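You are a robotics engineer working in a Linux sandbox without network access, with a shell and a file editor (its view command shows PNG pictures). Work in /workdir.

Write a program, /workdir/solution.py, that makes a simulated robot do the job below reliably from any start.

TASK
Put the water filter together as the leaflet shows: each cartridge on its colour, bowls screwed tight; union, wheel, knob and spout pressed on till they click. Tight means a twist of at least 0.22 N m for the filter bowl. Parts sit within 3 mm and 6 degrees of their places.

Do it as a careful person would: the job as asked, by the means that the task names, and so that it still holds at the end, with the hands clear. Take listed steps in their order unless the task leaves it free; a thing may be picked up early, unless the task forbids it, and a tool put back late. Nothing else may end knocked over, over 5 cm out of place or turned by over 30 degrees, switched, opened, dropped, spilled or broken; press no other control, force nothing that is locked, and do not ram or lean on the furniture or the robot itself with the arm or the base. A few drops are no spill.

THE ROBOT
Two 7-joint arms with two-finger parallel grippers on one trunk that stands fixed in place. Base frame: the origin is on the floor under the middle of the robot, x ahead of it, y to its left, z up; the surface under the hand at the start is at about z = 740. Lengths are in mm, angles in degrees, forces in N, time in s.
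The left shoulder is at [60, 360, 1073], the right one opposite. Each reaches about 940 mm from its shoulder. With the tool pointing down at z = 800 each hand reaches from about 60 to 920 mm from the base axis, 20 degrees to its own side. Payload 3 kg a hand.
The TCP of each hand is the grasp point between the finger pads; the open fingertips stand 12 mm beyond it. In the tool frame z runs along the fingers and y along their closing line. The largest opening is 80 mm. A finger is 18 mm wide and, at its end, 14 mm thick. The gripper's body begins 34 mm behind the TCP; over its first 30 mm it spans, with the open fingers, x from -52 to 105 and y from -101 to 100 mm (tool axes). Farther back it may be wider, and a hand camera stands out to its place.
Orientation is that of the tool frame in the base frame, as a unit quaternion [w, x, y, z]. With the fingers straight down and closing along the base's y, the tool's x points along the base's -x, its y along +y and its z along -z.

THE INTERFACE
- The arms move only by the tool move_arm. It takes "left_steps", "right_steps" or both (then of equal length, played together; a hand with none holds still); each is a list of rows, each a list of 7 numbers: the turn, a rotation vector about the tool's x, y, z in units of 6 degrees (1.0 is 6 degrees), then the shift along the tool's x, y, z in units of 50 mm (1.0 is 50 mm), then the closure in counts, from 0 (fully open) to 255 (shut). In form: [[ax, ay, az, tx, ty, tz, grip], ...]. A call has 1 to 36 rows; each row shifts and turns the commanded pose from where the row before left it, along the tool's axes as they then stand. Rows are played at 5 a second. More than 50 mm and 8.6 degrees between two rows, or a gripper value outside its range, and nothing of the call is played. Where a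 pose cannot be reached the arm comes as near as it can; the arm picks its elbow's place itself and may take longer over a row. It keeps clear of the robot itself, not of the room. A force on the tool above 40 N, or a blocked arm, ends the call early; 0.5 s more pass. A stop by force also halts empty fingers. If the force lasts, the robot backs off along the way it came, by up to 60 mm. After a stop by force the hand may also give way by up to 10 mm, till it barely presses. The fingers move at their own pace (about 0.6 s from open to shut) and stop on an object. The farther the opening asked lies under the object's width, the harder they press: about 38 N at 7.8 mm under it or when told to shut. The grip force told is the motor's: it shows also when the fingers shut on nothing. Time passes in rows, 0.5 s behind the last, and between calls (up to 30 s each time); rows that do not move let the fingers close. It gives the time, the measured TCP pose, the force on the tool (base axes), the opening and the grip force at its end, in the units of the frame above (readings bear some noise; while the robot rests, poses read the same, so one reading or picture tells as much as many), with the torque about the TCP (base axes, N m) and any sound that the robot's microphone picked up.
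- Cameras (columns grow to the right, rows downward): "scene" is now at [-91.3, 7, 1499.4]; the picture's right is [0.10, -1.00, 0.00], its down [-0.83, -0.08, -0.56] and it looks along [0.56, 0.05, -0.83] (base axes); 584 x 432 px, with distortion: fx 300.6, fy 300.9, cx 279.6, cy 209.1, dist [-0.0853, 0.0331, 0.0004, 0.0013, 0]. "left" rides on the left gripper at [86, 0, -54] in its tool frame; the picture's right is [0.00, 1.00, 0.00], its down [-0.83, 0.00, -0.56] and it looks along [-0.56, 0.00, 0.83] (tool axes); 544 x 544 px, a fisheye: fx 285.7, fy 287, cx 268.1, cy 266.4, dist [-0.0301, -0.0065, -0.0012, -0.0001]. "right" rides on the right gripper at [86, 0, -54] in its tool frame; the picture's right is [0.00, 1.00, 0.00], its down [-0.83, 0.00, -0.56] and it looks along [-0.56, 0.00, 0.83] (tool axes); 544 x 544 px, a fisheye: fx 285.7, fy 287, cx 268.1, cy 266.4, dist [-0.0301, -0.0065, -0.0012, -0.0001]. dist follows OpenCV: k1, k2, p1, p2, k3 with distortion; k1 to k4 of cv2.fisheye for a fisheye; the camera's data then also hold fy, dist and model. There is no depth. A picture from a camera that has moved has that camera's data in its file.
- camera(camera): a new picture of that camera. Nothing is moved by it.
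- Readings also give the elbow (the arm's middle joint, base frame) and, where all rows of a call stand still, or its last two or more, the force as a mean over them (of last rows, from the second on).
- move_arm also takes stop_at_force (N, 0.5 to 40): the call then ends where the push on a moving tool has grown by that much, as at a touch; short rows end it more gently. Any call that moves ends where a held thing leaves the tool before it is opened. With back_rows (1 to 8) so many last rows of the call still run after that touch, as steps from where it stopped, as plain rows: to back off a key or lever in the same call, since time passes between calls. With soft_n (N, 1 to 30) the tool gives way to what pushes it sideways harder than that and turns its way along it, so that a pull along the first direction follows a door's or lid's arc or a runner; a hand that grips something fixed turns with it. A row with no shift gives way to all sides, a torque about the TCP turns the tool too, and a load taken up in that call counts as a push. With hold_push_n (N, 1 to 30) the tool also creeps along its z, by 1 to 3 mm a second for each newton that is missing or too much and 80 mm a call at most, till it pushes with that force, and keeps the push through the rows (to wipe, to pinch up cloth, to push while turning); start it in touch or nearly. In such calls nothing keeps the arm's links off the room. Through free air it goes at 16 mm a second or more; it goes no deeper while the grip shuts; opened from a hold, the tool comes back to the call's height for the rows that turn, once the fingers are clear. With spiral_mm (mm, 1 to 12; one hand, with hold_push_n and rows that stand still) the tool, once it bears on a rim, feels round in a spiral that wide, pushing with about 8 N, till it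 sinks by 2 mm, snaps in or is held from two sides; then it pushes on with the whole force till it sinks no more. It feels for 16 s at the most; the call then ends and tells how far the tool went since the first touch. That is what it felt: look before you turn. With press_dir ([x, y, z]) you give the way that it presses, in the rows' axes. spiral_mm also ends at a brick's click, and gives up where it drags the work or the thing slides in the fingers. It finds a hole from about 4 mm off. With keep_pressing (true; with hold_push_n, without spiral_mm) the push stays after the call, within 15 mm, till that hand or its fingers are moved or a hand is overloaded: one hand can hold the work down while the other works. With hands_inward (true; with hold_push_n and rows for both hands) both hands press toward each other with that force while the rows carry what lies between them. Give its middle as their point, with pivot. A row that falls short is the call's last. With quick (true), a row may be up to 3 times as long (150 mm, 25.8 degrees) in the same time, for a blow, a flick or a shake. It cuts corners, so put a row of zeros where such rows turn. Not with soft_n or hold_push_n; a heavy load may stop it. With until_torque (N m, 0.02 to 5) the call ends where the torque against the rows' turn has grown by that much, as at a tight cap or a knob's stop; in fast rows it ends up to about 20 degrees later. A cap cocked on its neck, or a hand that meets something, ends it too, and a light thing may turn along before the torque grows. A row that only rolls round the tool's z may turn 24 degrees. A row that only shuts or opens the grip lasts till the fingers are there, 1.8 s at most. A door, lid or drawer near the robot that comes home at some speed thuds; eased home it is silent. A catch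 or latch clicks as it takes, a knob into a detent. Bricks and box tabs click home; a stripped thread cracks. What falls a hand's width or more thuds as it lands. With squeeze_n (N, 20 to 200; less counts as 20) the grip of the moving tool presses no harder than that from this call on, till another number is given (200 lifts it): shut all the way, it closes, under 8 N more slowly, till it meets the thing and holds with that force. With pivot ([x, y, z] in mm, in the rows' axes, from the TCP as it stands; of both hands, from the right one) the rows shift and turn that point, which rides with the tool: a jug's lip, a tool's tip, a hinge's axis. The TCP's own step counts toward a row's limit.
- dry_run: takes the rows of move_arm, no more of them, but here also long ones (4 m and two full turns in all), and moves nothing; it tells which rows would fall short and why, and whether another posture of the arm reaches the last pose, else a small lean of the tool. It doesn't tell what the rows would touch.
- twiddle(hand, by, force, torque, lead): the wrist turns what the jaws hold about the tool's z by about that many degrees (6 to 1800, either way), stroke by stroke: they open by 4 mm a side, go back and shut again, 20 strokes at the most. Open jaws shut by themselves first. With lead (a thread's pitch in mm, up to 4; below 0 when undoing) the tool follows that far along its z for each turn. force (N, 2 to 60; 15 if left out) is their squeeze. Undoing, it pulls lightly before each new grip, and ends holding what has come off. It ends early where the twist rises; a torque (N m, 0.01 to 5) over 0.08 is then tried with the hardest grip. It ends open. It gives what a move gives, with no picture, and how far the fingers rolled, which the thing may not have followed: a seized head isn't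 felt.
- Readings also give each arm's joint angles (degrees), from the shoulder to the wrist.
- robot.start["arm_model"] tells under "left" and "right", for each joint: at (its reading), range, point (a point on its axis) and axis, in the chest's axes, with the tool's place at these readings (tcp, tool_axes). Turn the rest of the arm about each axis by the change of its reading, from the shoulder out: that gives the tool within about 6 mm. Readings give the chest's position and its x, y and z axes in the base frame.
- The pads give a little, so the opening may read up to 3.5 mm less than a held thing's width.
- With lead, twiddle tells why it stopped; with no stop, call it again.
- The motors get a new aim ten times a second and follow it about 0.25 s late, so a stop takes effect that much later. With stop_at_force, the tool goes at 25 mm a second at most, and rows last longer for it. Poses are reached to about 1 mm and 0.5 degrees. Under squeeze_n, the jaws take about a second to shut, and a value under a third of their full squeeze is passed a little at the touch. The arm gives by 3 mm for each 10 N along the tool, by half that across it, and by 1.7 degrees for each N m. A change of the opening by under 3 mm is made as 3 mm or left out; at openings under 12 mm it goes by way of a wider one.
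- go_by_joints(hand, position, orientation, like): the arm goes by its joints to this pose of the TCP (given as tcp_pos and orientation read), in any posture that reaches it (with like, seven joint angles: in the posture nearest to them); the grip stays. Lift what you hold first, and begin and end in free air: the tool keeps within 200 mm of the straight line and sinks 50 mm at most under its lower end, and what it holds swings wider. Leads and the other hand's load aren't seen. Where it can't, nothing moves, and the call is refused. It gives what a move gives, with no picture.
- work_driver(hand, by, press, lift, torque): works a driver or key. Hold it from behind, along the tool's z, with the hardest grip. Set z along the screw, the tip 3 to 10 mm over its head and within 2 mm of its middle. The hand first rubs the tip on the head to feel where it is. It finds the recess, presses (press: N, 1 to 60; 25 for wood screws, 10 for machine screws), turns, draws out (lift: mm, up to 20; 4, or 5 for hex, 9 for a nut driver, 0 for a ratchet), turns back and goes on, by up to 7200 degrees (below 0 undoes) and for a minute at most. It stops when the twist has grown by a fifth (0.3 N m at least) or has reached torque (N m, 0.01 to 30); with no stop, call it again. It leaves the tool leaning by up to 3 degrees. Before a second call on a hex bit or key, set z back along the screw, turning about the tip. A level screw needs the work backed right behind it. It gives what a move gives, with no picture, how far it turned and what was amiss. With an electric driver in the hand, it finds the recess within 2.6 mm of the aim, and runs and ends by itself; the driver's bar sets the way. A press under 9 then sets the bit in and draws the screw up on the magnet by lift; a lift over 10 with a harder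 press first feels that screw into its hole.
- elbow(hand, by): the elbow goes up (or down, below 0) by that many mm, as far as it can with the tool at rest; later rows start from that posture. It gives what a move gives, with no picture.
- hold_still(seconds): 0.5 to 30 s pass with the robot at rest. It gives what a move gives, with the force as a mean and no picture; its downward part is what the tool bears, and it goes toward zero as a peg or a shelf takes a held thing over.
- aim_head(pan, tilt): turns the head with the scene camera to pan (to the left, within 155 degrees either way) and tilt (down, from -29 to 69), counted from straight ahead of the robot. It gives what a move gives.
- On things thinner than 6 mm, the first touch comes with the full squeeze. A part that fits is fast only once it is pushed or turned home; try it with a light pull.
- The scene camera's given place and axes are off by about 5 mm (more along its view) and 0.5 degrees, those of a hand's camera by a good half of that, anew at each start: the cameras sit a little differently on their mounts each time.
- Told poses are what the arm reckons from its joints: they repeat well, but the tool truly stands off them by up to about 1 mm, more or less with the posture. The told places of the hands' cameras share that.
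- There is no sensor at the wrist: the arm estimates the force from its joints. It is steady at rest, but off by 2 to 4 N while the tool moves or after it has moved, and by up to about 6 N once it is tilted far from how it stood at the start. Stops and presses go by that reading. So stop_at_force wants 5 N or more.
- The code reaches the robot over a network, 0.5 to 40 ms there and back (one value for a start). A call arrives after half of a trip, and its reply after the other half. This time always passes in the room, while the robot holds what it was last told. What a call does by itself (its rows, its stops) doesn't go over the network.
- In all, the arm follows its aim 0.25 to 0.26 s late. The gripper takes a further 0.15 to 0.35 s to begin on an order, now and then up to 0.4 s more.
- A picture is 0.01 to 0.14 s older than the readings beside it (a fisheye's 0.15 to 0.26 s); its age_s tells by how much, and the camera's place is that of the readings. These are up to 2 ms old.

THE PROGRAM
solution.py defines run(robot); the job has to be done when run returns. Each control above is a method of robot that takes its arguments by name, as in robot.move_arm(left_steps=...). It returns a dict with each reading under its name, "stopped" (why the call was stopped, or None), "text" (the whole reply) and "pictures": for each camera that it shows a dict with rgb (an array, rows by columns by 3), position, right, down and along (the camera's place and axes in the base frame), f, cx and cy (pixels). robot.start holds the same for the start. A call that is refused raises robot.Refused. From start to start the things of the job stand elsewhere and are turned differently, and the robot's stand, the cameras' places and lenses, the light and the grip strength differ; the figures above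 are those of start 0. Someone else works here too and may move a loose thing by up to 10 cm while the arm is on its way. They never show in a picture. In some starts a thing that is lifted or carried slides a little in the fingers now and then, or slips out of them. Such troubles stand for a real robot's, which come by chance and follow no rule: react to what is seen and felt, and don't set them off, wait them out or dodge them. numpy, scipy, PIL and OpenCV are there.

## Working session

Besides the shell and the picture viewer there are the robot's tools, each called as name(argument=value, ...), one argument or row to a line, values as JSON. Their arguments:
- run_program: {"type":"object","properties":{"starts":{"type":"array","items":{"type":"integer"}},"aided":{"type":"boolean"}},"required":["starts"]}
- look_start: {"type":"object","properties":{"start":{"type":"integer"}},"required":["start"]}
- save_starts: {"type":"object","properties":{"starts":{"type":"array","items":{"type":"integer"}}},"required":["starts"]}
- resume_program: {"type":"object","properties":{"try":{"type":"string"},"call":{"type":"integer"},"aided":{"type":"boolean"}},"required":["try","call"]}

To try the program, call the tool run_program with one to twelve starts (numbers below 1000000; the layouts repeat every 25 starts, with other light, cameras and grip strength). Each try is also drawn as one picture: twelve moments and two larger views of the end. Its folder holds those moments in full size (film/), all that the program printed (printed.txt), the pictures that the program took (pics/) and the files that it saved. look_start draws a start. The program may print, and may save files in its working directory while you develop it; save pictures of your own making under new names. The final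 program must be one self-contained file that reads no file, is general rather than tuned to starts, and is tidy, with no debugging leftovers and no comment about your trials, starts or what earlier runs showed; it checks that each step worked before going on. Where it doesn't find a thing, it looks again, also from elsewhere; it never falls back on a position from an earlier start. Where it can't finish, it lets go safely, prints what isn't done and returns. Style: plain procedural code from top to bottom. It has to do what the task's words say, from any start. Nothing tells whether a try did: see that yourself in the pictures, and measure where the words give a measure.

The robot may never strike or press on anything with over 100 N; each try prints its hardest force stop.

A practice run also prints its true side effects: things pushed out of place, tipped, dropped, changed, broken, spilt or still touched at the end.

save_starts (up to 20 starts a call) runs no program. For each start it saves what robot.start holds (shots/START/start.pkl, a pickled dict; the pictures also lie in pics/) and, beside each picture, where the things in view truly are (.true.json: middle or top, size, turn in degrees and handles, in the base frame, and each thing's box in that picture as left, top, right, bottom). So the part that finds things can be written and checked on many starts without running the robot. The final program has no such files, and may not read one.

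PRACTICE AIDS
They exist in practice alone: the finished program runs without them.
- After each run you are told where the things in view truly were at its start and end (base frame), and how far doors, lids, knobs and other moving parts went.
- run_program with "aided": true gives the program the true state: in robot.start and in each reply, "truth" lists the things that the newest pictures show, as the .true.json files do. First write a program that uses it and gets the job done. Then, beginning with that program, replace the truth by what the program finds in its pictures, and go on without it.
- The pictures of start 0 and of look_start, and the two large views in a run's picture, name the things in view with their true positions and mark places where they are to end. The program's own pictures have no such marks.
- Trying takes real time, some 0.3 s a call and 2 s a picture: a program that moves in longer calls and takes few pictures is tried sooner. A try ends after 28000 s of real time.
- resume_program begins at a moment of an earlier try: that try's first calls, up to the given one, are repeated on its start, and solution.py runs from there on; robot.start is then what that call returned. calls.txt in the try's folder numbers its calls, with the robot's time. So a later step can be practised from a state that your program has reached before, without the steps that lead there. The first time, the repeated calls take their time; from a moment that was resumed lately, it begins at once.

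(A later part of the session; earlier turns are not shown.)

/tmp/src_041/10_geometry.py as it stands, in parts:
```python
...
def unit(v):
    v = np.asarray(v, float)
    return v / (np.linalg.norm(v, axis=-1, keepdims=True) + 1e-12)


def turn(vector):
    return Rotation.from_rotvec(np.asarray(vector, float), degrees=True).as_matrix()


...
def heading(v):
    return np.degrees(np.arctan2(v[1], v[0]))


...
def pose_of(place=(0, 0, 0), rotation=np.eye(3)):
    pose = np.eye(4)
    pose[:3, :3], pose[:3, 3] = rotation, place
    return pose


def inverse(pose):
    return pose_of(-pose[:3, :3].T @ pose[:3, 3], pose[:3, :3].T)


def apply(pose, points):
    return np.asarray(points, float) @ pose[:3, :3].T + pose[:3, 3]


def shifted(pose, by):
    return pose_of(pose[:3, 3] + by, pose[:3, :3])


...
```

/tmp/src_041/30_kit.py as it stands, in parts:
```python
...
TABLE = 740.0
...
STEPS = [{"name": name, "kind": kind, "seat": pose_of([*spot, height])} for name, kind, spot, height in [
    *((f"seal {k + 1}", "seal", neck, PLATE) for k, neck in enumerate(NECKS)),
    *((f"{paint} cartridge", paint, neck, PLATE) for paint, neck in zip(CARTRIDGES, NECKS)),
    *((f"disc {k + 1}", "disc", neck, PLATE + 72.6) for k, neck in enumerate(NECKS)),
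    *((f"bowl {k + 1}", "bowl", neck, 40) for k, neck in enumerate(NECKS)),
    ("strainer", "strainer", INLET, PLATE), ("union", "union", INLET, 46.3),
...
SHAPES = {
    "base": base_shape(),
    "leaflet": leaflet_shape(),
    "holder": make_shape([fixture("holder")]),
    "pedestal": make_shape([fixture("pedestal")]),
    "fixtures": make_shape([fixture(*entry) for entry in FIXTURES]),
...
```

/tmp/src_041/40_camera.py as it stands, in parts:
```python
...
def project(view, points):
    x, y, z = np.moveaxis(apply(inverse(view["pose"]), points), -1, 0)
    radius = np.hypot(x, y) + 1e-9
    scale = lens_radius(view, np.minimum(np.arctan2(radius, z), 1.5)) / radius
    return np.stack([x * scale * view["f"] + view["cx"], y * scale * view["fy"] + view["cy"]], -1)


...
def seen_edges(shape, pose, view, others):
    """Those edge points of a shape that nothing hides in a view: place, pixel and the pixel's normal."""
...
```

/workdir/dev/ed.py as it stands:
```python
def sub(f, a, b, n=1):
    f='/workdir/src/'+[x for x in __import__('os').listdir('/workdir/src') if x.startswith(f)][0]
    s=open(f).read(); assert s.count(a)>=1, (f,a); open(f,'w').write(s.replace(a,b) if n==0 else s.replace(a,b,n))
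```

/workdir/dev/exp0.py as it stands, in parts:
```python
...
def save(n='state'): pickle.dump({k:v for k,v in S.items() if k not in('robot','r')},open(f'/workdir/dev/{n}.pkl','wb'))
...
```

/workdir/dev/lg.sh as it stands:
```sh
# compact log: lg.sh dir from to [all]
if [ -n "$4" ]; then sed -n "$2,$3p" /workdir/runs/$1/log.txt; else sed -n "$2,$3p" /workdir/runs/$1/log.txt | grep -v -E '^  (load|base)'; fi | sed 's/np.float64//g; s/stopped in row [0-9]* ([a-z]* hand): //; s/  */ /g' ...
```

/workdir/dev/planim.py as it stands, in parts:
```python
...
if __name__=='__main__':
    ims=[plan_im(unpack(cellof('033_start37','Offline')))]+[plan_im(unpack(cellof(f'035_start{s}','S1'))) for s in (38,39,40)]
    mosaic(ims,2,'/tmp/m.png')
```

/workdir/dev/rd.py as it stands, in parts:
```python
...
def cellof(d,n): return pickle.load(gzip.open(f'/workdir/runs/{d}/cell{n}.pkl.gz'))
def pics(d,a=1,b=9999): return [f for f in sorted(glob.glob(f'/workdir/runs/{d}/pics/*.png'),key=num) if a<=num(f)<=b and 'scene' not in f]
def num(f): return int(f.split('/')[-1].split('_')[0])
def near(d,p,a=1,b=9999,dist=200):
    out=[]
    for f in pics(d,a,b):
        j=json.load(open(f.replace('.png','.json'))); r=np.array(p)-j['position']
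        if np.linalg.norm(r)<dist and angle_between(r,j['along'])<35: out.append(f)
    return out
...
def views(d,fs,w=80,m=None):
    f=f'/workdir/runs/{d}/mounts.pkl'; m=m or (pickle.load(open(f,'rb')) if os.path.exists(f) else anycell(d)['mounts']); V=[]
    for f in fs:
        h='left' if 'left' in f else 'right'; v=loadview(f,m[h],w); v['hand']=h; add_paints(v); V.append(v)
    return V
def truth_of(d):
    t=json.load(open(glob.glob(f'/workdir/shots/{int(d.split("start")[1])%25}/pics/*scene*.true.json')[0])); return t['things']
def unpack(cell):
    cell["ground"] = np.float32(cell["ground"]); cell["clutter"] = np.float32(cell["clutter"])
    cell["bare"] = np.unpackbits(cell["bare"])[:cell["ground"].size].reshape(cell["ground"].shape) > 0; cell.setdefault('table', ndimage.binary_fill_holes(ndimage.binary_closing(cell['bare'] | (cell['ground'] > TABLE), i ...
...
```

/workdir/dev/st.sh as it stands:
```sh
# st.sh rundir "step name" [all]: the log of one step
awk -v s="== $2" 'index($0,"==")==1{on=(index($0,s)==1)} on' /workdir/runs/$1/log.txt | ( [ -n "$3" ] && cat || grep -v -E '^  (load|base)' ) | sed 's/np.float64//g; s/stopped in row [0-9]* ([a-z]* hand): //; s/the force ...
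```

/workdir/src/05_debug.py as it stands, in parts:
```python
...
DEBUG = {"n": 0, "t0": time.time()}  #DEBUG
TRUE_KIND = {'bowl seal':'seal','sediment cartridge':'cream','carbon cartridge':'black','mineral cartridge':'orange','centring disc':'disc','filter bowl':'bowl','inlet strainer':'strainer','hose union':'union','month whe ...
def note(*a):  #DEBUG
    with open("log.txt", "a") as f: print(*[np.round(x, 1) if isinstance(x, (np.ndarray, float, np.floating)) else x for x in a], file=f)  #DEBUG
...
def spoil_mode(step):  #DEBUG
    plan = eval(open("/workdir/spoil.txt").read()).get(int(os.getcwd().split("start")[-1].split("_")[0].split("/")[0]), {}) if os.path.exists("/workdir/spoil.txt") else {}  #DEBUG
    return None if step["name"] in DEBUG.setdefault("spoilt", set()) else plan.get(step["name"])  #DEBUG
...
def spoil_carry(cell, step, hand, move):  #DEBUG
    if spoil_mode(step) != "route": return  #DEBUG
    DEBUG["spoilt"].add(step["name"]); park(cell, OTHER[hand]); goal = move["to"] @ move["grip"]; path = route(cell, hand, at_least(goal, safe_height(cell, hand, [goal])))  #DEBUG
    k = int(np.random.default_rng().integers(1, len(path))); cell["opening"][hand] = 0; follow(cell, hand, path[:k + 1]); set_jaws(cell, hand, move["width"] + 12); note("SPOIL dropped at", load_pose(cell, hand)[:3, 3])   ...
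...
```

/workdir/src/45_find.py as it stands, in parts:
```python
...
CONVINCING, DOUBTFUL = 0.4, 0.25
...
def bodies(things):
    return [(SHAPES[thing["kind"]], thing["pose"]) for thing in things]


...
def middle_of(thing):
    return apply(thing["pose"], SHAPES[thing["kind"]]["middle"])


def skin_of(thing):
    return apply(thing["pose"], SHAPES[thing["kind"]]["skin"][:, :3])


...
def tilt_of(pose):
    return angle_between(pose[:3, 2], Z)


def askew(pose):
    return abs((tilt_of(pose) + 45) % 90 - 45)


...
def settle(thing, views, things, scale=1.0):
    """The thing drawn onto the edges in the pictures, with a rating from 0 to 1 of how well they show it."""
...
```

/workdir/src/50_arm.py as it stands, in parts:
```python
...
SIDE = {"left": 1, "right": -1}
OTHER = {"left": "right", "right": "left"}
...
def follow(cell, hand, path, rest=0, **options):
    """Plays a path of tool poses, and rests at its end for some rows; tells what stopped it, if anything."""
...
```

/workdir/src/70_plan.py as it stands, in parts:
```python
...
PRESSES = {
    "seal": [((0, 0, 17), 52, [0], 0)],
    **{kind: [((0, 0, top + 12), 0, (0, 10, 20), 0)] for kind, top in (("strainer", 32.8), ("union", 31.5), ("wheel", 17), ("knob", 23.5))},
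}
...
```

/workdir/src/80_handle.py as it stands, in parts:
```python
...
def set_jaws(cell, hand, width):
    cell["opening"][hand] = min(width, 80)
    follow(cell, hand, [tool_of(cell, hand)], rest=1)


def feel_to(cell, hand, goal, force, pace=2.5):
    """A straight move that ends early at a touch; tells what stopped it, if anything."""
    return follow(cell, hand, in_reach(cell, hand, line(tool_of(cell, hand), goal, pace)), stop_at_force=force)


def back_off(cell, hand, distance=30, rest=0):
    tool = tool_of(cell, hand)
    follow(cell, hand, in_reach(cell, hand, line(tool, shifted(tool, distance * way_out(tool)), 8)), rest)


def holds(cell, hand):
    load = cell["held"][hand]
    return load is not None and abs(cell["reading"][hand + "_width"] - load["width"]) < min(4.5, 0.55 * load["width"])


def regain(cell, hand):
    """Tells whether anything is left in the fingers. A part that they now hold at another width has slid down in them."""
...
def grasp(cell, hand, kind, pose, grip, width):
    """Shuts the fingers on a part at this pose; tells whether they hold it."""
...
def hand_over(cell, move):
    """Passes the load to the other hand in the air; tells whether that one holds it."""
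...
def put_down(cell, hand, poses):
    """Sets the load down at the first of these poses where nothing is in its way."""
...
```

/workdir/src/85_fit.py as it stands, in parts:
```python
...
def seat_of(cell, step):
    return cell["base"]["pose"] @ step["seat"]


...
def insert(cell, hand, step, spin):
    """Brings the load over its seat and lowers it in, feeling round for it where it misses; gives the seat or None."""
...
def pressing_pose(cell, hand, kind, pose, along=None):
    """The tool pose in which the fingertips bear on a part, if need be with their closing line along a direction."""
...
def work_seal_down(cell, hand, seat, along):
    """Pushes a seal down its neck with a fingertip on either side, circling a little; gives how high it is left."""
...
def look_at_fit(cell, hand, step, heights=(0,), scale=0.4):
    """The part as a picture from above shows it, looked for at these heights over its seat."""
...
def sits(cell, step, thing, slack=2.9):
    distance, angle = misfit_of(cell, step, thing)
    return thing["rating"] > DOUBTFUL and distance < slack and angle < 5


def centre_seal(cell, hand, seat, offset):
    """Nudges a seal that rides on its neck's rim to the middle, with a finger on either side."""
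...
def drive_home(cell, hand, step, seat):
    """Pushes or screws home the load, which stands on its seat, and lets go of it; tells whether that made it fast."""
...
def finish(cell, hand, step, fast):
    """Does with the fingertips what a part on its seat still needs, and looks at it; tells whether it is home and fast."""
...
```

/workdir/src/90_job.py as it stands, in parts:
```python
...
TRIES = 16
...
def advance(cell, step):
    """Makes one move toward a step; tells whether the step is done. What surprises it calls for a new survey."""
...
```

```bash
cd /workdir/dev; cat rd.py; cat ed.py; ls ../runs/044_start72 | tr '\n' ' ' | cut -c1-1500; cat ../src/40_camera.py | head -180
```

```text
from lib import *
import gzip
def cellof(d,n): return pickle.load(gzip.open(f'/workdir/runs/{d}/cell{n}.pkl.gz'))
def pics(d,a=1,b=9999): return [f for f in sorted(glob.glob(f'/workdir/runs/{d}/pics/*.png'),key=num) if a<=num(f)<=b and 'scene' not in f]
def num(f): return int(f.split('/')[-1].split('_')[0])
def near(d,p,a=1,b=9999,dist=200):
    out=[]
    for f in pics(d,a,b):
        j=json.load(open(f.replace('.png','.json'))); r=np.array(p)-j['position']
        if np.linalg.norm(r)<dist and angle_between(r,j['along'])<35: out.append(f)
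    return out
def anycell(d): return pickle.load(gzip.open(sorted(glob.glob(f'/workdir/runs/{d}/cell[1-9S]*.pkl.gz'))[0]))
def views(d,fs,w=80,m=None):
    f=f'/workdir/runs/{d}/mounts.pkl'; m=m or (pickle.load(open(f,'rb')) if os.path.exists(f) else anycell(d)['mounts']); V=[]
    for f in fs:
        h='left' if 'left' in f else 'right'; v=loadview(f,m[h],w); v['hand']=h; add_paints(v); V.append(v)
    return V
def truth_of(d):
    t=json.load(open(glob.glob(f'/workdir/shots/{int(d.split("start")[1])%25}/pics/*scene*.true.json')[0])); return t['things']
def unpack(cell):
    cell["ground"] = np.float32(cell["ground"]); cell["clutter"] = np.float32(cell["clutter"])
    cell["bare"] = np.unpackbits(cell["bare"])[:cell["ground"].size].reshape(cell["ground"].shape) > 0; cell.setdefault('table', ndimage.binary_fill_holes(ndimage.binary_closing(cell['bare'] | (cell['ground'] > TABLE), iterations=5))); return cell
def first_survey(d):
    """views of the first survey, calibrated (cached)"""
    fs=pics(d)[:38]; f=f'/workdir/runs/{d}/mounts.pkl'
    if glob.glob(f'/workdir/runs/{d}/cell[1-9S]*.pkl.gz'): m=anycell(d)['mounts']
    elif os.path.exists(f): m=pickle.load(open(f,'rb'))
    else:
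        t=truth_of(d)[0]; B=pose_of([*t['centre'][:2],TABLE],turn(Z*t['yaw'])); m={}
        for h,a in (('left',8),('right',23)): m[h]=calibrate([loadview(x) for x in fs[a:a+6]],B)[0]
        pickle.dump(m,open(f,'wb'))
    return views(d,fs[:8]+fs[14:23]+fs[29:],m=m)
def sub(f, a, b, n=1):
    f='/workdir/src/'+[x for x in __import__('os').listdir('/workdir/src') if x.startswith(f)][0]
    s=open(f).read(); assert s.count(a)>=1, (f,a); open(f,'w').write(s.replace(a,b) if n==0 else s.replace(a,b,n))
calls.txt cell0.pkl.gz cell1.pkl.gz cell2.pkl.gz cell3.pkl.gz cell4.pkl.gz cellS1.pkl.gz film film.png log.txt pics printed.txt s000_inspect_seal.jpg s001_pregrasp_seal.jpg s002_hover_seal.jpg s003_fit_seal.jpg s004_fit_seal.jpg s005_inspect_seal.jpg s006_pregrasp_seal.jpg s007_hover_seal.jpg s008_fit_seal.jpg s009_inspect_seal.jpg s010_pregrasp_seal.jpg s011_hover_seal.jpg s012_fit_seal.jpg s013_fit_seal.jpg s014_inspect_cream.jpg s015_pregrasp_cream.jpg s016_hover_cream.jpg s017_fit_cream.jpg s018_inspect_black.jpg s019_pregrasp_black.jpg solution.py 
# ---------------------------------------------------------------------------
# Pictures, and fitting a shape to the edges in them.
# ---------------------------------------------------------------------------

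def lens_radius(view, angle):
    k, s = view["dist"], angle * angle
    return angle * (1 + s * (k[0] + s * (k[1] + s * (k[2] + s * k[3]))))


def project(view, points):
    x, y, z = np.moveaxis(apply(inverse(view["pose"]), points), -1, 0)
    radius = np.hypot(x, y) + 1e-9
    scale = lens_radius(view, np.minimum(np.arctan2(radius, z), 1.5)) / radius
    return np.stack([x * scale * view["f"] + view["cx"], y * scale * view["fy"] + view["cy"]], -1)


def rays_through(view, pixels):
    flat = (pixels - [view["cx"], view["cy"]]) / [view["f"], view["fy"]]
    angles = np.linspace(0, 1.5, 200)
    angle = np.interp(np.linalg.norm(flat, axis=1), lens_radius(view, angles), angles)
    return np.column_stack([unit(flat) * np.sin(angle)[:, None], np.cos(angle)]) @ view["pose"][:3, :3].T


def lookup(image, pixels):
    """The image's values at (column, row) places, interpolated; zero outside it. Bytes count to 1, shorts in hundredths."""
    flat = np.asarray(pixels, np.float32).reshape(-1, 2)
    padded = np.zeros((len(flat) // 1024 + 1, 1024, 2), np.float32)
    padded.reshape(-1, 2)[:len(flat)] = flat
    values = cv2.remap(image, padded, None, cv2.INTER_LINEAR) / np.float32({"uint8": 255, "int16": 100}.get(image.dtype.name, 1))
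    return values.reshape(-1, *image.shape[2:])[:len(flat)].reshape(*np.shape(pixels)[:-1], *image.shape[2:])


def faint_edge(colours):
    """The squared slope of an edge that only half stands out from the grain."""
    return 2 * (2.0 + 0.025 * colours.mean(-1)) ** 2


def make_view(picture, tool, width):
    """A hand camera's picture with its pose, the part that shows the room, and its edges.

    The edges are directions as doubled angles, with a length that saturates at 1."""
    axes = Rotation.from_matrix(np.column_stack([picture["right"], picture["down"], picture["along"]])).as_matrix()
    view = {**picture, "told": pose_of(picture["position"], axes)}
    view["pose"] = view["told"]
    view["gripper"] = (hand_shape(width, 7), tool)
    height, breadth = picture["rgb"].shape[:2]
    pixels = grid(np.arange(1.5, height, 4), np.arange(1.5, breadth, 4))[..., ::-1]
    hidden = np.isfinite(cast_all([view["gripper"]], view["told"][:3, 3], rays_through(view, pixels.reshape(-1, 2)))[0])
    within = np.linalg.norm(pixels - [view["cx"], view["cy"]], axis=2) < view["f"]
    within[[0, -1]] = within[:, [0, -1]] = False
    for name, mask in (("within", within), ("clear", within & ~ndimage.binary_dilation(hidden.reshape(within.shape), iterations=3))):
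        view[name] = cv2.resize(np.uint8(255 * mask), (breadth, height), interpolation=cv2.INTER_NEAREST)
    image = cv2.GaussianBlur(picture["rgb"].astype(np.float32), (0, 0), 1.0)
    gx, gy = (cv2.Scharr(image, -1, dx, 1 - dx) / 32 for dx in (1, 0))
    xx, xy, yy = (gx * gx).sum(2), (gx * gy).sum(2), (gy * gy).sum(2)
    view["image"] = np.int16(100 * image)
    view["edges"] = np.int16(100 * np.dstack([xx - yy, 2 * xy]) / (xx + yy + faint_edge(image))[..., None])
    return view


def seen_edges(shape, pose, view, others):
    """Those edge points of a shape that nothing hides in a view: place, pixel and the pixel's normal."""
    eye = view["pose"][:3, 3]
    points, tangents = outline(shape, apply(inverse(pose), eye))
    points, tangents = apply(pose, points), tangents @ pose[:3, :3].T
    pixels = project(view, points)
    along = project(view, points + 0.1 * tangents) - pixels
    normals = unit(along)[:, ::-1] * [1, -1]
    reach = np.linalg.norm(points - eye, axis=1)
    shown = (lookup(view["within"], pixels) > 0.99) & (np.linalg.norm(along, axis=1) * reach > 0.03 * view["f"])
    sideways = unit(np.cross(tangents, points - eye)) * 0.15
    free = [cast_all([(shape, pose), view["gripper"], *others], eye, unit(points + side * sideways - eye))[0] > reach - 1.5 for side in (-1, 1)]
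    shown &= free[0] | free[1]
    return points[shown], pixels[shown], normals[shown]


def pixel_motion(view, points, about, freedom):
    """How far the points' pixels move for one unit of each freedom (rows of shift and turn)."""
    moves = freedom[:, None, :3] + np.cross(np.radians(freedom[:, None, 3:]), points - about)
    return (project(view, points + 0.01 * moves) - project(view, points)) * 100


def nearest_edges(view, pixels, normals, reach):
    """How far along each normal the picture's edge lies, and how clear it is (0 to 1)."""
    steps = np.arange(-reach - 2, reach + 2.01, 0.5)
    across, along = pixels[:, None] + steps[:, None] * normals[:, None], normals[:, None, ::-1] * [1, -1]
    profile = sum(lookup(view["image"], across + k * along) for k in (-1.3, 0, 1.3)) / 3
    steps, strength = steps[2:-2], np.linalg.norm(profile[:, 4:] - profile[:, :-4], axis=2) / 2
    left, middle, right = strength[:, :-2], strength[:, 1:-1], strength[:, 2:]
    clearness = middle ** 2 / (middle ** 2 + faint_edge(lookup(view["image"], pixels))[:, None])
    rating = np.where((middle >= left) & (middle > right), clearness * np.exp(-0.5 * (steps[1:-1] / reach * 1.5) ** 2), 0)
    pick = np.arange(len(pixels)), rating.argmax(1)
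    between = 0.25 * (left - right)[pick] / np.minimum((left - 2 * middle + right)[pick], -1e-6)
    found = rating[pick] > 0
    return np.where(found, steps[1:-1][pick[1]] + between, 0), np.where(found, clearness[pick], 0)


def search_pose(shape, pose, views, freedom, others):
    """Tries many poses within about two units of each freedom and keeps the one that lies best on edges."""
    about, groups = apply(pose, shape["middle"]), []
    for view in views:
        points, pixels, normals = seen_edges(shape, pose, view, others)
        keep = RANDOM.permutation(len(points))[:max(60, 300 // len(views))]
        doubled = np.column_stack([normals[:, 0] ** 2 - normals[:, 1] ** 2, 2 * normals[:, 0] * normals[:, 1]])
        groups.append((view["edges"], pixels[keep], doubled[keep], pixel_motion(view, points[keep], about, freedom)))
    total = sum(len(group[1]) for group in groups) + 1e-9
    best = np.zeros((1, len(freedom)))
    for spread, count in ((1.0, 1000), (0.4, 500), (0.2, 400), (0.08, 300)):
        tries = np.vstack([best, best[RANDOM.integers(len(best), size=count)] + RANDOM.normal(0, spread, (count, len(freedom)))])
        score = sum((lookup(edges, pixels + np.tensordot(tries, motion, 1)) * doubled).sum((1, 2))
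                    for edges, pixels, doubled, motion in groups) / total - 0.004 * (tries ** 2).sum(1)
        best = tries[np.argsort(-score)[:int(16 * spread) + 3]]
    return nudged(pose, best[0] @ freedom, about)


def refine_pose(shape, pose, views, freedom, others=()):
    """Draws the shape's edges onto the nearest ones in the pictures; gives the pose and the share that matched."""
    gone, matched = np.zeros(len(freedom)), 0.0
    for reach in (2.5, 2.0, 1.5, 1.5):
        about, rows = apply(pose, shape["middle"]), []
        for view in views:
            points, pixels, normals = seen_edges(shape, pose, view, others)
            if len(points):
                motion = (pixel_motion(view, points, about, freedom) * normals).sum(2).T
                rows.append(np.column_stack([motion, *nearest_edges(view, pixels, normals, reach)]))
        if sum(map(len, rows)) < 12:
            return pose, 0.0
        rows = np.vstack(rows)
        motion, gap, clearness, step = rows[:, :-2], rows[:, -2], rows[:, -1], np.zeros(len(freedom))
        for _ in range(5):
            weight = clearness / (1 + ((gap - motion @ step) / (0.4 * reach)) ** 2) ** 2
            step = np.linalg.solve((motion.T * weight) @ motion + 2 * np.eye(len(step)), (motion.T * weight) @ gap - 2 * gone)
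        gone += step
        pose = nudged(pose, step @ freedom, about)
        matched = np.mean(clearness * (np.abs(gap - motion @ step) < 1.0))
    return pose, matched


def fit_pose(shape, pose, views, freedom, others=()):
    return refine_pose(shape, search_pose(shape, pose, views, freedom, others), views, freedom, others)


def freedoms(shift=(0, 0, 0), tilt=(0, 0, 0), axes=np.eye(3)):
    """Rows of shift and turn along the given axes, each as large as the doubt in that direction."""
    rows = [[*(size * axis), 0, 0, 0] for size, axis in zip(shift, axes.T) if size]
    return np.array(rows + [[0, 0, 0, *(size * axis)] for size, axis in zip(tilt, axes.T) if size])


def calibrate(views, base):
    """How a camera truly sits on its hand, and where the base stands, from several views of the base."""
    shape, doubt = SHAPES["base"], np.array([2.5, 2.5, 4, 0.3, 0.3, 0.3, 20, 20, 0.7, 0.1, 0.1, 3])
    alone = [fit_pose(shape, base, [view], freedoms((3, 3, 3), (0.5, 0.5, 1)))[0] for view in views]

    def placed(x):
        mount = pose_of(x[:3], turn(x[3:6]))
        return mount, nudged(base, x[6:], base[:3, 3]), [{**view, "pose": view["told"] @ mount} for view in views]

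    def misfit(x, sightings):
        _, pose, moved = placed(x)
        gaps = [((project(view, apply(pose, points)) - pixels) * normals).sum(1)
                for view, (points, pixels, normals) in zip(moved, sightings)]
        return np.concatenate([np.arcsinh(3 * np.concatenate(gaps)) / 3, x / doubt])

    x = np.zeros(12)
    for reach in (0, 2.5, 1.5, 1.5):
        _, pose, moved = placed(x)
        sightings = []
        for view, own in zip(moved if reach else views, [pose] * len(views) if reach else alone):
            points, pixels, normals = seen_edges(shape, own, view, ())
            gap, clearness = nearest_edges(view, pixels, normals, max(reach, 1.5))
            sightings.append((apply(inverse(own), points), pixels + gap[:, None] * normals, normals * clearness[:, None]))
        x = least_squares(misfit, x, args=(sightings,)).x
    return placed(x)[:2]
```

```bash
cd /workdir/dev; cat > t_sealtilt.py <<'E'
from rd import *
import time
SN=[pose_of(Z*h) for h in (0,5,10,16)]+[pose_of(rotation=turn(Z*yaw))@pose_of([2.5,0,8],turn(Y*15)) for yaw in range(0,360,45)]
ims=[]
for d,k in (('044_start72',0),('044_start72',2),('041_start58',1),('044_start61',1),('044_start74',1)):
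    cell=unpack(cellof(d,k)); cell2=cellof(d,k+1); step=STEPS[k]; base=cell2['base']['pose']; seat=base@step['seat']
    # pictures near the seat, from above with the empty hand
    fs=[f for f in near(d,seat[:3,3],dist=175) if num(f)>130]
    lo=cell['calls']; hi=cell2['calls']
    out=[]
    for f in fs:
        j=json.load(open(f.replace('.png','.json')))
        out.append(f)
    print(d,k,lo,hi,[num(f) for f in fs][:30])
E
python t_sealtilt.py; grep -n "camera" ../runs/044_start72/calls.txt | sed -n 40,75p | cut -c1-80; ls ../runs/044_start72/pics | sed -n 76,150p | grep png | tr '\n' ' '
```

```text
132:132 196.0 s camera
135:135 201.8 s camera
142:142 210.9 s camera
146:146 218.2 s camera
147:147 218.5 s camera
165:165 246.9 s camera
175:175 260.7 s camera
178:178 265.2 s camera
181:181 269.5 s camera
184:184 274.5 s camera
191:191 283.5 s camera
195:195 290.7 s camera
196:196 291.1 s camera
212:212 315.3 s camera
215:215 319.2 s camera
218:218 323.5 s camera
221:221 329.4 s camera
228:228 338.6 s camera
232:232 346.1 s camera
233:233 346.4 s camera
250:250 374.2 s camera
262:262 394.2 s camera
265:265 399.7 s camera
269:269 406.4 s camera
272:272 410.8 s camera
279:279 423.4 s camera
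283:283 430.2 s camera
284:284 430.6 s camera
294:294 447.0 s camera
297:297 455.4 s camera
300:300 460.3 s camera
303:303 464.7 s camera
133_right.png 137_right.png 140_right.png 143_right.png 150_left.png 154_left.png 157_left.png 165_left.png 169_left.png 170_right.png 191_left.png 202_left.png 205_left.png 208_left.png 212_left.png 219_left.png 224_left.png 225_right.png 242_left.png 245_left.png 248_left.png 252_left.png 259_left.png 264_left.png 265_right.png 283_left.png 296_left.png 299_left.png 304_left.png 307_left.png 314_left.png 319_left.png 320_right.png 330_left.png 334_left.png 337_left.png 340_left.png Traceback (most recent call last):
  File "/workdir/dev/t_sealtilt.py", line 6, in <module>
    cell=unpack(cellof(d,k)); cell2=cellof(d,k+1); step=STEPS[k]; base=cell2['base']['pose']; seat=base@step['seat']
  File "/workdir/dev/rd.py", line 21, in unpack
    cell["ground"] = np.float32(cell["ground"]); cell["clutter"] = np.float32(cell["clutter"])
                                ~~~~^^^^^^^^^^
KeyError: 'ground'
```

```bash
cd /workdir/dev; cat > t_sealtilt.py <<'E'
from rd import *
import time
SN=[pose_of(Z*h) for h in (0,5,10,16)]+[pose_of(rotation=turn(Z*yaw))@pose_of([2.5,0,8],turn(Y*15)) for yaw in range(0,360,45)]
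ims=[]
for d,k,ns in (('044_start72',0,(191,202)),('044_start72',1,(242,)),('044_start72',2,(283,296))):
    cell=cellof(d,k+1); step=STEPS[k]; base=cell['base']['pose']; seat=base@step['seat']
    things=[t for t in cell['things'] if not ('seat' in t and np.allclose(t['seat'],step['seat']))]
    for n in ns:
        v=views(d,pics(d,n,n),w=60)[0]; t0=time.time()
        fs=[settle({'kind':'seal','pose':seat@s},[v],things,0.6) for s in SN]
        print(d,n,round(time.time()-t0,1),' '.join(f"{f['rating']:.2f}" for f in fs))
        b=max(fs,key=lambda f:f['rating']); print('   best',np.round(middle_of(b)-apply(seat,[0,0,2.45]),1),round(tilt_of(b['pose'])),round(heading(b['pose'][:3,2])))
        c=project(v,middle_of(b)[None])[0]; r=110; kk=1.5
        im=cv2.warpAffine(v['rgb'],np.array([[kk,0,(r-c[0])*kk],[0,kk,(r-c[1])*kk]]),(330,330))
        for p in seen_edges(SHAPES['seal'],b['pose'],v,bodies(things))[1][::2]: cv2.circle(im,tuple(int(x) for x in (p-c+r)*kk),1,(0,255,255),-1)
        ims.append(im)
from PIL import Image
Image.fromarray(np.hstack(ims)).save('/tmp/m.png')
E
python t_sealtilt.py
```

```text
044_start72 191 0.2 0.48 0.49 0.35 0.33 0.70 0.74 0.61 0.27 0.34 0.30 0.28 0.35
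   best [-0.8 -0.   8.3] 12 42
044_start72 202 0.2 0.72 0.39 0.22 0.07 0.17 0.24 0.41 0.31 0.30 0.09 0.18 0.15
   best [-0.1 -1.3 -0.1] 1 69
044_start72 242 0.2 0.66 0.44 0.22 0.12 0.39 0.45 0.20 0.20 0.14 0.14 0.17 0.21
   best [ 0.3 -0.9 -0.5] 1 25
044_start72 283 0.2 0.42 0.33 0.23 0.18 0.15 0.19 0.23 0.55 0.57 0.54 0.23 0.24
   best [-1.4  0.5  8.7] 13 163
044_start72 296 0.2 0.26 0.21 0.20 0.21 0.24 0.18 0.18 0.22 0.25 0.64 0.53 0.28
   best [ 0.9 -1.4  9. ] 17 -116
```

View /tmp/m.png

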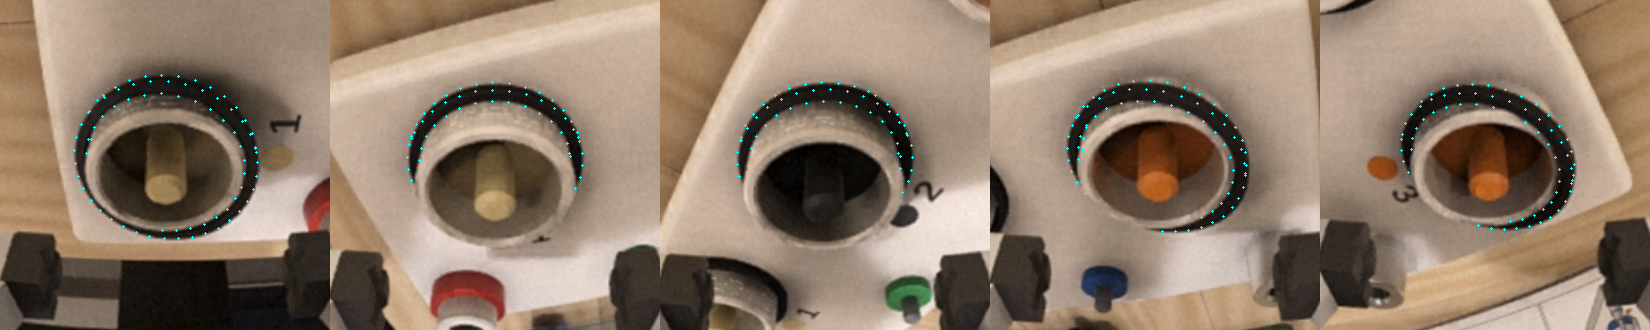

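```bash
cd /workdir/dev; cat > /tmp/t.py <<'E'
from rd import *
for s in range(25):
    T=truth_of(f'start{s}')
    L=[t for t in T if any(k in t['name'] for k in ('filter bowl','cartridge'))]
    print(s,' '.join(f"{t['name'].split()[0][:3]}{np.round(t['centre']).astype(int).tolist()}t{t['tilt']}".replace(' ','') for t in L if t['tilt']>5))
E
python - < /tmp/t.py | cut -c1-220
```

```text
0 car[589,564,759]t90 fil[577,-206,776]t90 fil[435,-303,776]t90 fil[291,-168,776]t90
1 fil[353,-234,776]t90 fil[488,-389,776]t90 fil[596,-289,777]t90
2 fil[429,-117,776]t90 fil[379,-180,776]t90 fil[492,-229,777]t90
3 car[568,561,759]t90 fil[632,-150,776]t91 fil[661,-361,776]t91 fil[564,-294,777]t90
4 fil[631,-333,774]t99 fil[329,-179,776]t90 fil[564,-169,777]t90
5 car[797,505,758]t90 fil[807,-220,776]t90 fil[570,-249,777]t90 fil[635,-420,775]t101
6 fil[528,-296,777]t90 fil[599,-450,776]t90 fil[354,-429,777]t90
7 fil[481,-322,777]t90 fil[392,-376,777]t90 fil[455,-513,776]t90
8 sed[488,572,758]t90 fil[454,-253,777]t90 fil[572,-159,776]t90 fil[460,-147,776]t90
9 fil[742,-155,776]t90 fil[642,-201,777]t90 fil[619,-315,777]t105
10 fil[481,-276,777]t90 fil[633,-325,776]t90 fil[684,-271,776]t91
11 fil[724,-237,777]t90 fil[638,-368,776]t103 fil[575,-223,776]t90
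12 sed[305,466,758]t90 car[663,387,758]t90 fil[548,-473,775]t101 fil[420,-474,775]t84 fil[432,-381,776]t90
13 sed[506,562,758]t90 min[591,189,759]t90 fil[682,-244,772]t97 fil[632,-319,776]t90 fil[499,-315,776]t90
14 fil[600,-445,774]t99 fil[403,-219,776]t91 fil[616,-284,776]t90
15 sed[486,417,758]t90 fil[560,-365,777]t90 fil[594,-520,776]t90 fil[491,-511,776]t91
16 fil[628,-308,776]t91 fil[610,-471,777]t90 fil[508,-432,777]t90
17 sed[490,474,758]t90 fil[317,-294,776]t90 fil[426,-290,776]t90 fil[551,-426,777]t90
18 car[619,503,759]t90 fil[547,-222,777]t90 fil[485,-404,776]t90 fil[371,-398,776]t90
19 sed[602,567,759]t90 fil[406,-68,768]t90 fil[562,-365,776]t90 fil[533,-207,777]t90
20 fil[674,-158,777]t90 fil[694,-279,776]t90 fil[390,-227,776]t91
21 car[664,398,758]t90 fil[647,-322,768]t90 fil[502,-446,776]t90 fil[447,-342,777]t90
22 fil[528,-163,769]t90 fil[581,-434,776]t90 fil[527,-271,777]t90
23 fil[574,-277,776]t90 fil[622,-124,777]t90 fil[521,-153,777]t90
24 sed[489,570,758]t90 car[714,476,758]t90 min[404,566,758]t90 fil[425,-374,776]t90 fil[595,-176,776]t90 fil[335,-185,776]t90
```

```bash
cd /workdir; sh dev/lg.sh 044_start62 1 16 | cut -c1-200; sh dev/st.sh 044_start62 "bowl 1" | head -30; sh dev/st.sh 044_start62 "bowl 2" | head -8
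```

```text
== seal 1 call None
base ['r0.39 d2.4 t0/0 y1 c0.39', 'r0.16 d388.5 t0/0 y-15 c0.16']
leaflet ['r0.56 [714, -48, 872] t60 c0.48']
bowl ['r0.51 d0.8 t90/90 c0.51', 'r0.49 d0.8 t84/84 c0.49', 'r0.46 d0.5 t100/101 c0.46', 'r0.15 d67.7 t93/84 c0.15']
orange ['r0.59 d1.8 t0/0 c0.59']
union ['r0.72 d1.1 t1/0 y-0 c0.72']
cream ['r0.61 d1.6 t90/90 c0.61']
black ['r0.64 d1.4 t90/90 c0.64', 'r0.05 d291.2 t91/90 c0.05']
seal ['r0.54 d1.4 t1/0 c0.54', 'r0.52 d1.3 t1/0 c0.52', 'r0.52 d1.5 t1/0 c0.52', 'r0.07 d653.1 t13/0 c0.07']
wheel ['r0.46 d2.1 t6/0 c0.46']
knob ['r0.55 [281, -326, 759] t2 c0.55']
disc ['r0.61 d1.4 t35/36 c0.61', 'r0.47 d2.1 t36/37 c0.47', 'r0.45 d1.7 t1/3 c0.45']
spout ['r0.34 [345, -394, 814] t1 c0.34', 'r0.16 [334, 130, 806] t2 c0.16']
strainer ['r0.55 d2.4 t0/0 c0.55', 'r0.53 d505.0 t90/0 c0.24']
surveyed call 122 166.6 299
inspect left seal r0.63 d1.6 t1/0
== bowl 1 call 500
inspect right bowl r0.45 d1.0 t90/90
bowl 1 right cost 11.8 lean 50.0 [512. -36. 740.] t 927.6 1100
 pregrasp r0.45 d1.1 t90/90 moved [-0.1 -0. 0.1] paint 0.9 0.8
 down [ 0.5 -0. 0.3] None
 shut 55.9 37.9 of 57.0
 put down [0.3 0.2 1.3] 55.9
inspect right bowl r0.48 d1.0 t0/0
bowl 1 right cost 0.0 lean 0.0 seat t 967.2 1142
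 pregrasp r0.48 d1.1 t0/0 moved [-0. 0. -0.2] paint 0.7 0.8
 down [ 0.7 -0.4 -0.3] None
 shut 33.0 38.1 of 34.4
 watch [225 -24 340] 9.5 1.0 0.2
 side [-1.7 0.2 2.5] 0.6
 insert [-0.7 0.4 5.8] [-1.0, -0.1, 1.1] 0
 ! twiddle None the twist at the wrist rose to the torque asked for
 twiddle -0.9 [734.0, 7, [0.07, -0.05, 0.14], 51.0]
 ! twiddle None the twist at the wrist rose to the torque asked for
 twiddle -0.9 [1.0, 2, [-0.07, -0.05, 0.01], 51.0]
 seen [ 0.3 0.5 -0.7] r0.45 d1.6 t0/0 0.5
== bowl 2 call 553
inspect right bowl r0.48 d0.7 t101/101
bowl 2 right cost 12.5 lean 50.0 [ 528. -116. 740.] t 1097.7 1338
 pregrasp r0.49 d0.7 t101/101 moved [ 0.1 0. -0.1] paint 0.9 0.9
 down [0.6 0.5 0.4] None
 shut 55.9 38.4 of 57.0
 put down [ 0.2 -0.6 -0.3] 55.9
inspect right bowl r0.45 d0.8 t0/0
```

```bash
cd /workdir; for s in union wheel knob spout; do sh dev/st.sh 044_start61 "$s" | grep -E "==|push|press|short|snap|insert"; done; grep -h -E " push| press" runs/044_start7[34]/log.txt | sed 's/  */ /g'
```

```text
== union call 638
 insert [0.4 0.3 0.7] [-0.4, 0.1, 1.4] 0
 ! move_arm snap touch
 push [ 0.4 0.6 -0.7] [-2.9, 1.1, -0.4] 1
== wheel call 669
 insert [ 0.3 -0. 1.2] [-0.2, -0.2, 1.9] 0
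 ! move_arm snap touch
 push [ 0. -0.1 -0.6] [-1.0, 1.1, 4.2] 0
 ! short left [ 2.3 -0.7 12.3] [ 0.3 -0.1 0.3] [678.2 73.7 799.3] [6.0, 43.5, 19.3, 99.3, -7.4, 34.7, -59.6] left joints allow a t
 press [ 0.7 -0.1 0.5] [-10.0, 2.5, 26.8] 0
 ! short left [ -3.5 -0.1 -13.3] [-0.2 -0.1 0.1] [678.8 73.6 846.8] [5.2, 41.0, 20.1, 100.0, -6.8, 36.7, -59.7] 1375.1] left joint
 ! short left [ 1.2 -0.5 12.5] [ 0.3 -0.1 -0.1] [678.2 73.7 799.3] [5.7, 43.5, 19.5, 99.5, -7.7, 34.6, -59.9] left joints allow a 
 press [0.4 1. 0.5] [-10.3, 3.9, 27.3] 0
 ! short left [ -2.7 -0.1 -12.5] [-0.1 0.2 0.1] [678.4 74.7 846.8] [4.8, 40.9, 20.5, 100.3, -7.0, 36.4, -60.1] 1] left joints allo
 ! short left [ 2. -0.8 12.3] [-0. 0.1 -0.1] [678.2 73.8 799.4] [13.1, 41.6, 11.6, 101.2, 0.1, 31.2, -49.4] left joints allow a tu
 press [0.7 0.4 0.5] [-9.8, 4.8, 22.9] 0
 ! short left [ -1.9 0.3 -12.3] [-0.1 -0.2 0.4] [678.9 74.2 846.9] [12.9, 38.9, 11.9, 101.8, 0.3, 33.5, -48.8] ] left joints allow
 ! short left [ 2. 0.3 12.3] [ 0. -0. -0.2] [678.2 73.8 799.4] [12.9, 41.5, 11.8, 101.4, -0.5, 31.1, -49.0] left joints allow a tu
 press [-0.3 0. 0.5] [-9.8, 3.6, 23.7] 0
 ! short left [ -2.4 -0.3 -12.3] [-0.2 0.1 0. ] [677.9 73.8 846.9] [13.6, 38.6, 11.1, 102.2, 1.4, 33.1, -50.0] ] left joints allow
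== knob call 735
 insert [0.2 0.1 1.3] [-0.3, 0.2, 2.2] 0
 push [0.2 0.1 1.1] [-0.8, -0.5, 2.8] 0
 ! move_arm snap touch
 press [-0.7 0.9 1.9] [0.3, 0.7, 0.0] 1
== spout call 774
 insert [0.4 0.1 1.8] [1.8, 1.0, -0.6] 0
 ! move_arm snap touch
 push [-0.3 -2.1 -0.4] [-1.4, -4.3, -0.9] 1
 press [0.3 0.4 2.3] [-1.7, -2.3, -1.1] 0
 push [-0. 0.1 -1.1] [-0.1, -1.3, -1.0] 1
 push [-0.3 -0.1 -0.9] [2.0, -0.8, 0.6] 1
 push [-0.7 0.2 0. ] [-0.8, 3.3, 0.2] 1
 push [ 0.8 -0.3 -0.2] [1.3, -1.1, -0.5] 1
 press [ 0.8 -0.3 1.3] [2.4, 0.5, 5.0] 0
 push [ 0.2 0.2 -0.9] [0.1, 4.6, 3.7] 1
 push [ 0. 0.4 -0.2] [-1.8, -1.4, 1.5] 1
 push [ 0.1 0.9 -0.3] [1.7, 4.1, 2.6] 1
 push [ 0.7 0.2 -0.9] [-3.5, 0.5, -0.9] 1
```

```bash
cd /workdir; rm -rf /tmp/src_044; cp -r src /tmp/src_044; cd dev; cat > /tmp/e.py <<'E'
from ed import sub
# --- holds as bool, unload, attempt
sub('80','''    return load is not None and abs(cell["reading"][hand + "_width"] - load["width"]) < min(4.5, 0.55 * load["width"])''',
'''    return load is not None and bool(abs(cell["reading"][hand + "_width"] - load["width"]) < min(4.5, 0.55 * load["width"]))''')
sub('80','''    thing.update(found)
    grip = correction @ grip
''','''    thing.update(found)
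    grip, cell["stops"] = correction @ grip, [correction @ move["from"]]
''')
sub('80','''not grasp(cell, hand, kind, correction @ move["from"], move["grip"], width):''','''not grasp(cell, hand, kind, cell["stops"][0], move["grip"], width):''')
sub('80','''def hover(cell, hand, tool, height):''','''def unload(cell):
    """Leaves nothing in the hands: a load goes to the stop that it was meant for, or else back to where it was."""
    for hand in SIDE:
        for _ in range(3):
            if regain(cell, hand):
                put_down(cell, hand, cell["stops"])
        cell["held"][hand] = None


def hover(cell, hand, tool, height):''')
sub('90','''    """Takes the load to its seat or to a stop on the way there; tells whether it is fitted."""
    hand, seat = move["hand"], seat_of(cell, step)
    back_off(cell, hand)
    spoil_carry(cell, step, hand, move)  #DEBUG
    if "meeting" in move and hand_over(cell, move):
        hand, move["from"] = OTHER[hand], pose_of([*middle_of(move["thing"])[:2], skin_of(move["thing"])[:, 2].min()], move["to"][:3, :3])
    elif "meeting" in move:
        move.update(seats=False, to=move["from"])
    if move["seats"]:
        entered = insert(cell, hand, step, inverse(seat) @ move["to"]) if holds(cell, hand) else None
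        if entered is not None:
            return finish(cell, hand, step, drive_home(cell, hand, step, entered))
        cell["unsure"] = True
        cell["missed"] += [(hand, move["to"] @ inverse(cell["held"][hand]["grasp"]))] * holds(cell, hand)
    for _ in range(3):
        if regain(cell, hand):
            put_down(cell, hand, [move["from"]] if move["seats"] else [move["to"], move["from"]])
    cell["held"][hand] = None
    return False
''','''    """Takes the load to its seat, or names a stop for it on the way there; tells whether it is fitted."""
    hand, thing, seat = move["hand"], move["thing"], seat_of(cell, step)
    back_off(cell, hand)
    spoil_carry(cell, step, hand, move)  #DEBUG
    if "meeting" in move:
        if not hand_over(cell, move):
            return False
        hand, cell["stops"] = OTHER[hand], [pose_of([*middle_of(thing)[:2], skin_of(thing)[:, 2].min()], move["to"][:3, :3])]
    if not move["seats"]:
        cell["stops"].insert(0, move["to"])
        return False
    entered = insert(cell, hand, step, inverse(seat) @ move["to"]) if holds(cell, hand) else None
    if entered is not None:
        return finish(cell, hand, step, drive_home(cell, hand, step, entered))
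    cell["unsure"] = True
    if holds(cell, hand):
        cell["missed"].append((hand, move["to"] @ inverse(cell["held"][hand]["grasp"])))
    return False
''')
sub('90','''    if not parts or (cell["unsure"] and not placed):
        cell["unsure"] = True
        return False
''','''    if not parts or (cell["unsure"] and not placed):
        cell.update(unsure=True, vain=cell["vain"] + 1)
        return False
''')
sub('90','''def run(robot):''','''def do_step(cell, step):
    """Keeps at a step till it is done, or till its part has been moved or looked for too often; tells whether it is done."""
    cell.update(refits=0, vain=0)
    for _ in range(TRIES):
        try:
            if advance(cell, step):
                return True
        except Exception as trouble:
            import traceback; note("CRASH", traceback.format_exc())  #DEBUG
            print(f"A move with the {step['name']} broke off: {trouble!r}")
            cell["unsure"] = True
        unload(cell)
        if cell["vain"] == SEARCHES:
            break
    return False


def run(robot):''')
sub('90','''        cell["refits"] = 0
        if not any(advance(cell, step) for _ in range(TRIES)):
            break
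''','''        if not do_step(cell, step):
            break
''')
sub('90','TRIES = 16\n','TRIES, SEARCHES = 20, 5\n')
sub('90','''    if thing.get("fast") and sits(cell, step, thing, 4):''','''    if thing.get("fast") and sits(cell, step, thing, 3.5):''')
# --- press depth
sub('85','feel_to(cell, hand, shifted(tool, -12 * Z), force, 1.5)','feel_to(cell, hand, shifted(tool, -18 * Z), force, 1.5)')
# --- seals
sub('85','''TIGHT = 0.3
''','''TIGHT = 0.3

# How a seal may sit on its neck: home, part of the way down, or cocked with its high side on the rim.
SNAGS = [pose_of(Z * height) for height in (0, 5, 10, 16)]
SNAGS += [pose_of(rotation=turn(Z * yaw)) @ pose_of([1.5, 0, 8.5], turn(Y * 15)) for yaw in range(0, 360, 45)]
''')
sub('85','''def look_at_fit(cell, hand, step, heights=(0,), scale=0.4):
    """The part as a picture from above shows it, looked for at these heights over its seat."""''','''def look_at_fit(cell, hand, step, snags=SNAGS[:1], scale=0.4):
    """The part as a picture from above shows it, looked for at these poses on its seat."""''')
sub('85','''[{"kind": step["kind"], "pose": shifted(seat_of(cell, step), Z * height)} for height in heights]''','''[{"kind": step["kind"], "pose": seat_of(cell, step) @ snag} for snag in snags]''')
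sub('85','''    """Pushes a seal down its neck with a fingertip on either side, circling a little; gives how high it is left."""
    tool = pressing_pose(cell, hand, "seal", seat, along)
    if tool is None:
        return np.inf
    set_jaws(cell, hand, PRESSES["seal"][0][1])
    hover(cell, hand, tool, 21)
''','''    """Pushes a seal down its neck with a fingertip on either side, circling a little; gives how high it is left.

    Where the seal hangs toward one side, the other fingertip comes down over the rim and draws the seal off it."""
    tool = pressing_pose(cell, hand, "seal", seat, along)
    if tool is None:
        return np.inf
    set_jaws(cell, hand, PRESSES["seal"][0][1])
    if along is None:
        hover(cell, hand, tool, 21)
    elif hover(cell, hand, shifted(tool, 2.5 * along), 22):
        feel_to(cell, hand, shifted(tool, 2.5 * along + 12 * Z), 6, 1.5)
''')
sub('85','''def centre_seal(cell, hand, seat, offset):
    """Nudges a seal that rides on its neck's rim to the middle, with a finger on either side."""
    tool = pressing_pose(cell, hand, "seal", seat, offset)
    if tool is not None:
        set_jaws(cell, hand, 70)
        if hover(cell, hand, tool, 12):
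            set_jaws(cell, hand, 57.5)
            set_jaws(cell, hand, 64)
''','''def centre_seal(cell, hand, seat, along, lowest):
    """Nudges a seal that rides on its neck's rim to the middle, with a finger on either side of its lowest part."""
    tool = pressing_pose(cell, hand, "seal", seat, along)
    if tool is not None:
        set_jaws(cell, hand, 76)
        if hover(cell, hand, tool, max(lowest - 10, -2)):
            set_jaws(cell, hand, 57.5)
            set_jaws(cell, hand, 66)
''')
sub('85','''    along = None
    for _ in range(4):
        home = work_seal_down(cell, hand, seat_of(cell, step), along) < 2
        found = look_at_fit(cell, hand, step, (0, 5, 10, 16), 0.6)
        if found["rating"] < DOUBTFUL or (home and sits(cell, step, found)):
            break
        offset = (found["pose"] - seat_of(cell, step))[:3, 3]
        along = (found["pose"][:3, 2] if tilt_of(found["pose"]) > 3 else offset) * [1, 1, 0]
        if offset[2] > 8:
            centre_seal(cell, hand, seat_of(cell, step), along)
    return found, home
''','''    along = None
    for _ in range(5):
        home = work_seal_down(cell, hand, seat_of(cell, step), along) < 1.3
        found, seat = look_at_fit(cell, hand, step, SNAGS, 0.6), seat_of(cell, step)
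        if found["rating"] < DOUBTFUL or (home and sits(cell, step, found)):
            break
        along = unit((found["pose"][:3, 2] if tilt_of(found["pose"]) > 5 else (found["pose"] - seat)[:3, 3]) * [1, 1, 0])
        if (found["pose"] - seat)[2, 3] > 4:
            centre_seal(cell, hand, seat, along, skin_of(found)[:, 2].min() - seat[2, 3])
    return found, home and found["rating"] > DOUBTFUL
''')
sub('85','''        cell["clicks"] = 0
        follow(cell, hand, path, stop_at_force=5''','''        cell["clicks"] = 0
        if spoil_mode(step) == "offset": DEBUG["spoilt"].add(step["name"]); off = turn(Z * np.random.default_rng().uniform(0, 360)) @ X * np.random.default_rng().uniform(2, 4); note("SPOIL offset", off); path = [shifted(p, off) for p in path]  #DEBUG
        follow(cell, hand, path, stop_at_force=5''')
sub('05','(None, "route", "loose", "deaf")','(None, "route", "loose", "deaf", "offset")')
# --- props
sub('70','''def starts_of(cell, thing):
    """The stations that a thing is at. Its own way up and a hand that has seen it closely are preferred."""''','''def props_another(cell, thing):
    """Whether a thing may be what keeps a round part, which lies askew against it, from rolling away."""
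    skin = cKDTree(skin_of(thing))
    return any(other is not thing and other["kind"] == thing["kind"] and askew(other["pose"]) > 3
               and skin.query(skin_of(other))[0].min() < 6 for other in cell["things"])


def starts_of(cell, thing):
    """The stations that a thing is at. Its own way up and a hand that has seen it closely are preferred."""''')
sub('70','''    sunk = max(0, TABLE - skin_of(thing)[:, 2].min())
''','''    sunk, extra = max(0, TABLE - skin_of(thing)[:, 2].min()), extra + 30 * props_another(cell, thing)
''')
E
python - < /tmp/e.py; cd ..; grep -n "def unit" -A3 src/10*; cat build.py; cat dev/t_plan.py | head -40
```

```text
20:def unit(v):
21-    v = np.asarray(v, float)
22-    return v / (np.linalg.norm(v, axis=-1, keepdims=True) + 1e-12)
23-
import glob, re, sys
final = len(sys.argv) > 1 and sys.argv[1] == 'final'
files = sorted(glob.glob('/workdir/src/[0-9]*.py'))
parts = [open(f).read().strip('\n') for f in files]
if final:
    parts = ['\n'.join(l for l in p.split('\n') if not l.rstrip().endswith('#DEBUG')).strip('\n') for p in parts]
open('/workdir/solution.py', 'w').write('\n\n\n'.join(p for p in parts if p) + '\n')
from rd import *
d=sys.argv[1].split('/')[-1]
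f='Offline' if os.path.exists(f'/workdir/runs/{d}/cellOffline.pkl.gz') else 'S1'
cell=unpack(cellof(d,f)); cell['missed']=[]
def show(m,kind):
    if not np.isfinite(m['cost']): return 'NONE'
    t=m['from']@m['grip']; return f"{m['hand'][0]}{m['cost']:.0f} L{angle_between(m['grip'][:3,2],-Z):.0f}"+(' H' if 'meeting' in m else '' if m['seats'] else f" t{tilt_of(m['to']):.0f}")
t0=time.time(); res=[]
for step in STEPS:
    out=[]; kind=step['kind']; seat=cell['base']['pose']@step['seat']
    for k in range(4):
        c=[t for t in cell['things'] if t['kind']==kind and 'seat' not in t]
        if not c: out.append('MISSING'); t={'kind':kind}; cell['things'].append(t); break
        m=plan_move(cell,c,seat); out.append(show(m,kind))
        if not np.isfinite(m['cost']):
            p=plan_nudge(cell,c[0]); out.append(f"nudge{p['cost']:.0f} {p.get('way',Z).round(1)}")
            if np.isfinite(p['cost']): c[0]['pose']=shifted(c[0]['pose'],NUDGE*p['way']); t=c[0]; continue
        t=m.get('thing',c[0]); t['pose']=m.get('to',t['pose'])
        if not np.isfinite(m['cost']) or m['seats']: break
    t['pose']=seat; t['seat']=step['seat']
    if len(out)>1 or m['cost']>9 or 'MISSING' in out: res.append(step['name']+': '+', '.join(out))
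print(d,round(time.time()-t0),' | '.join(res))
```

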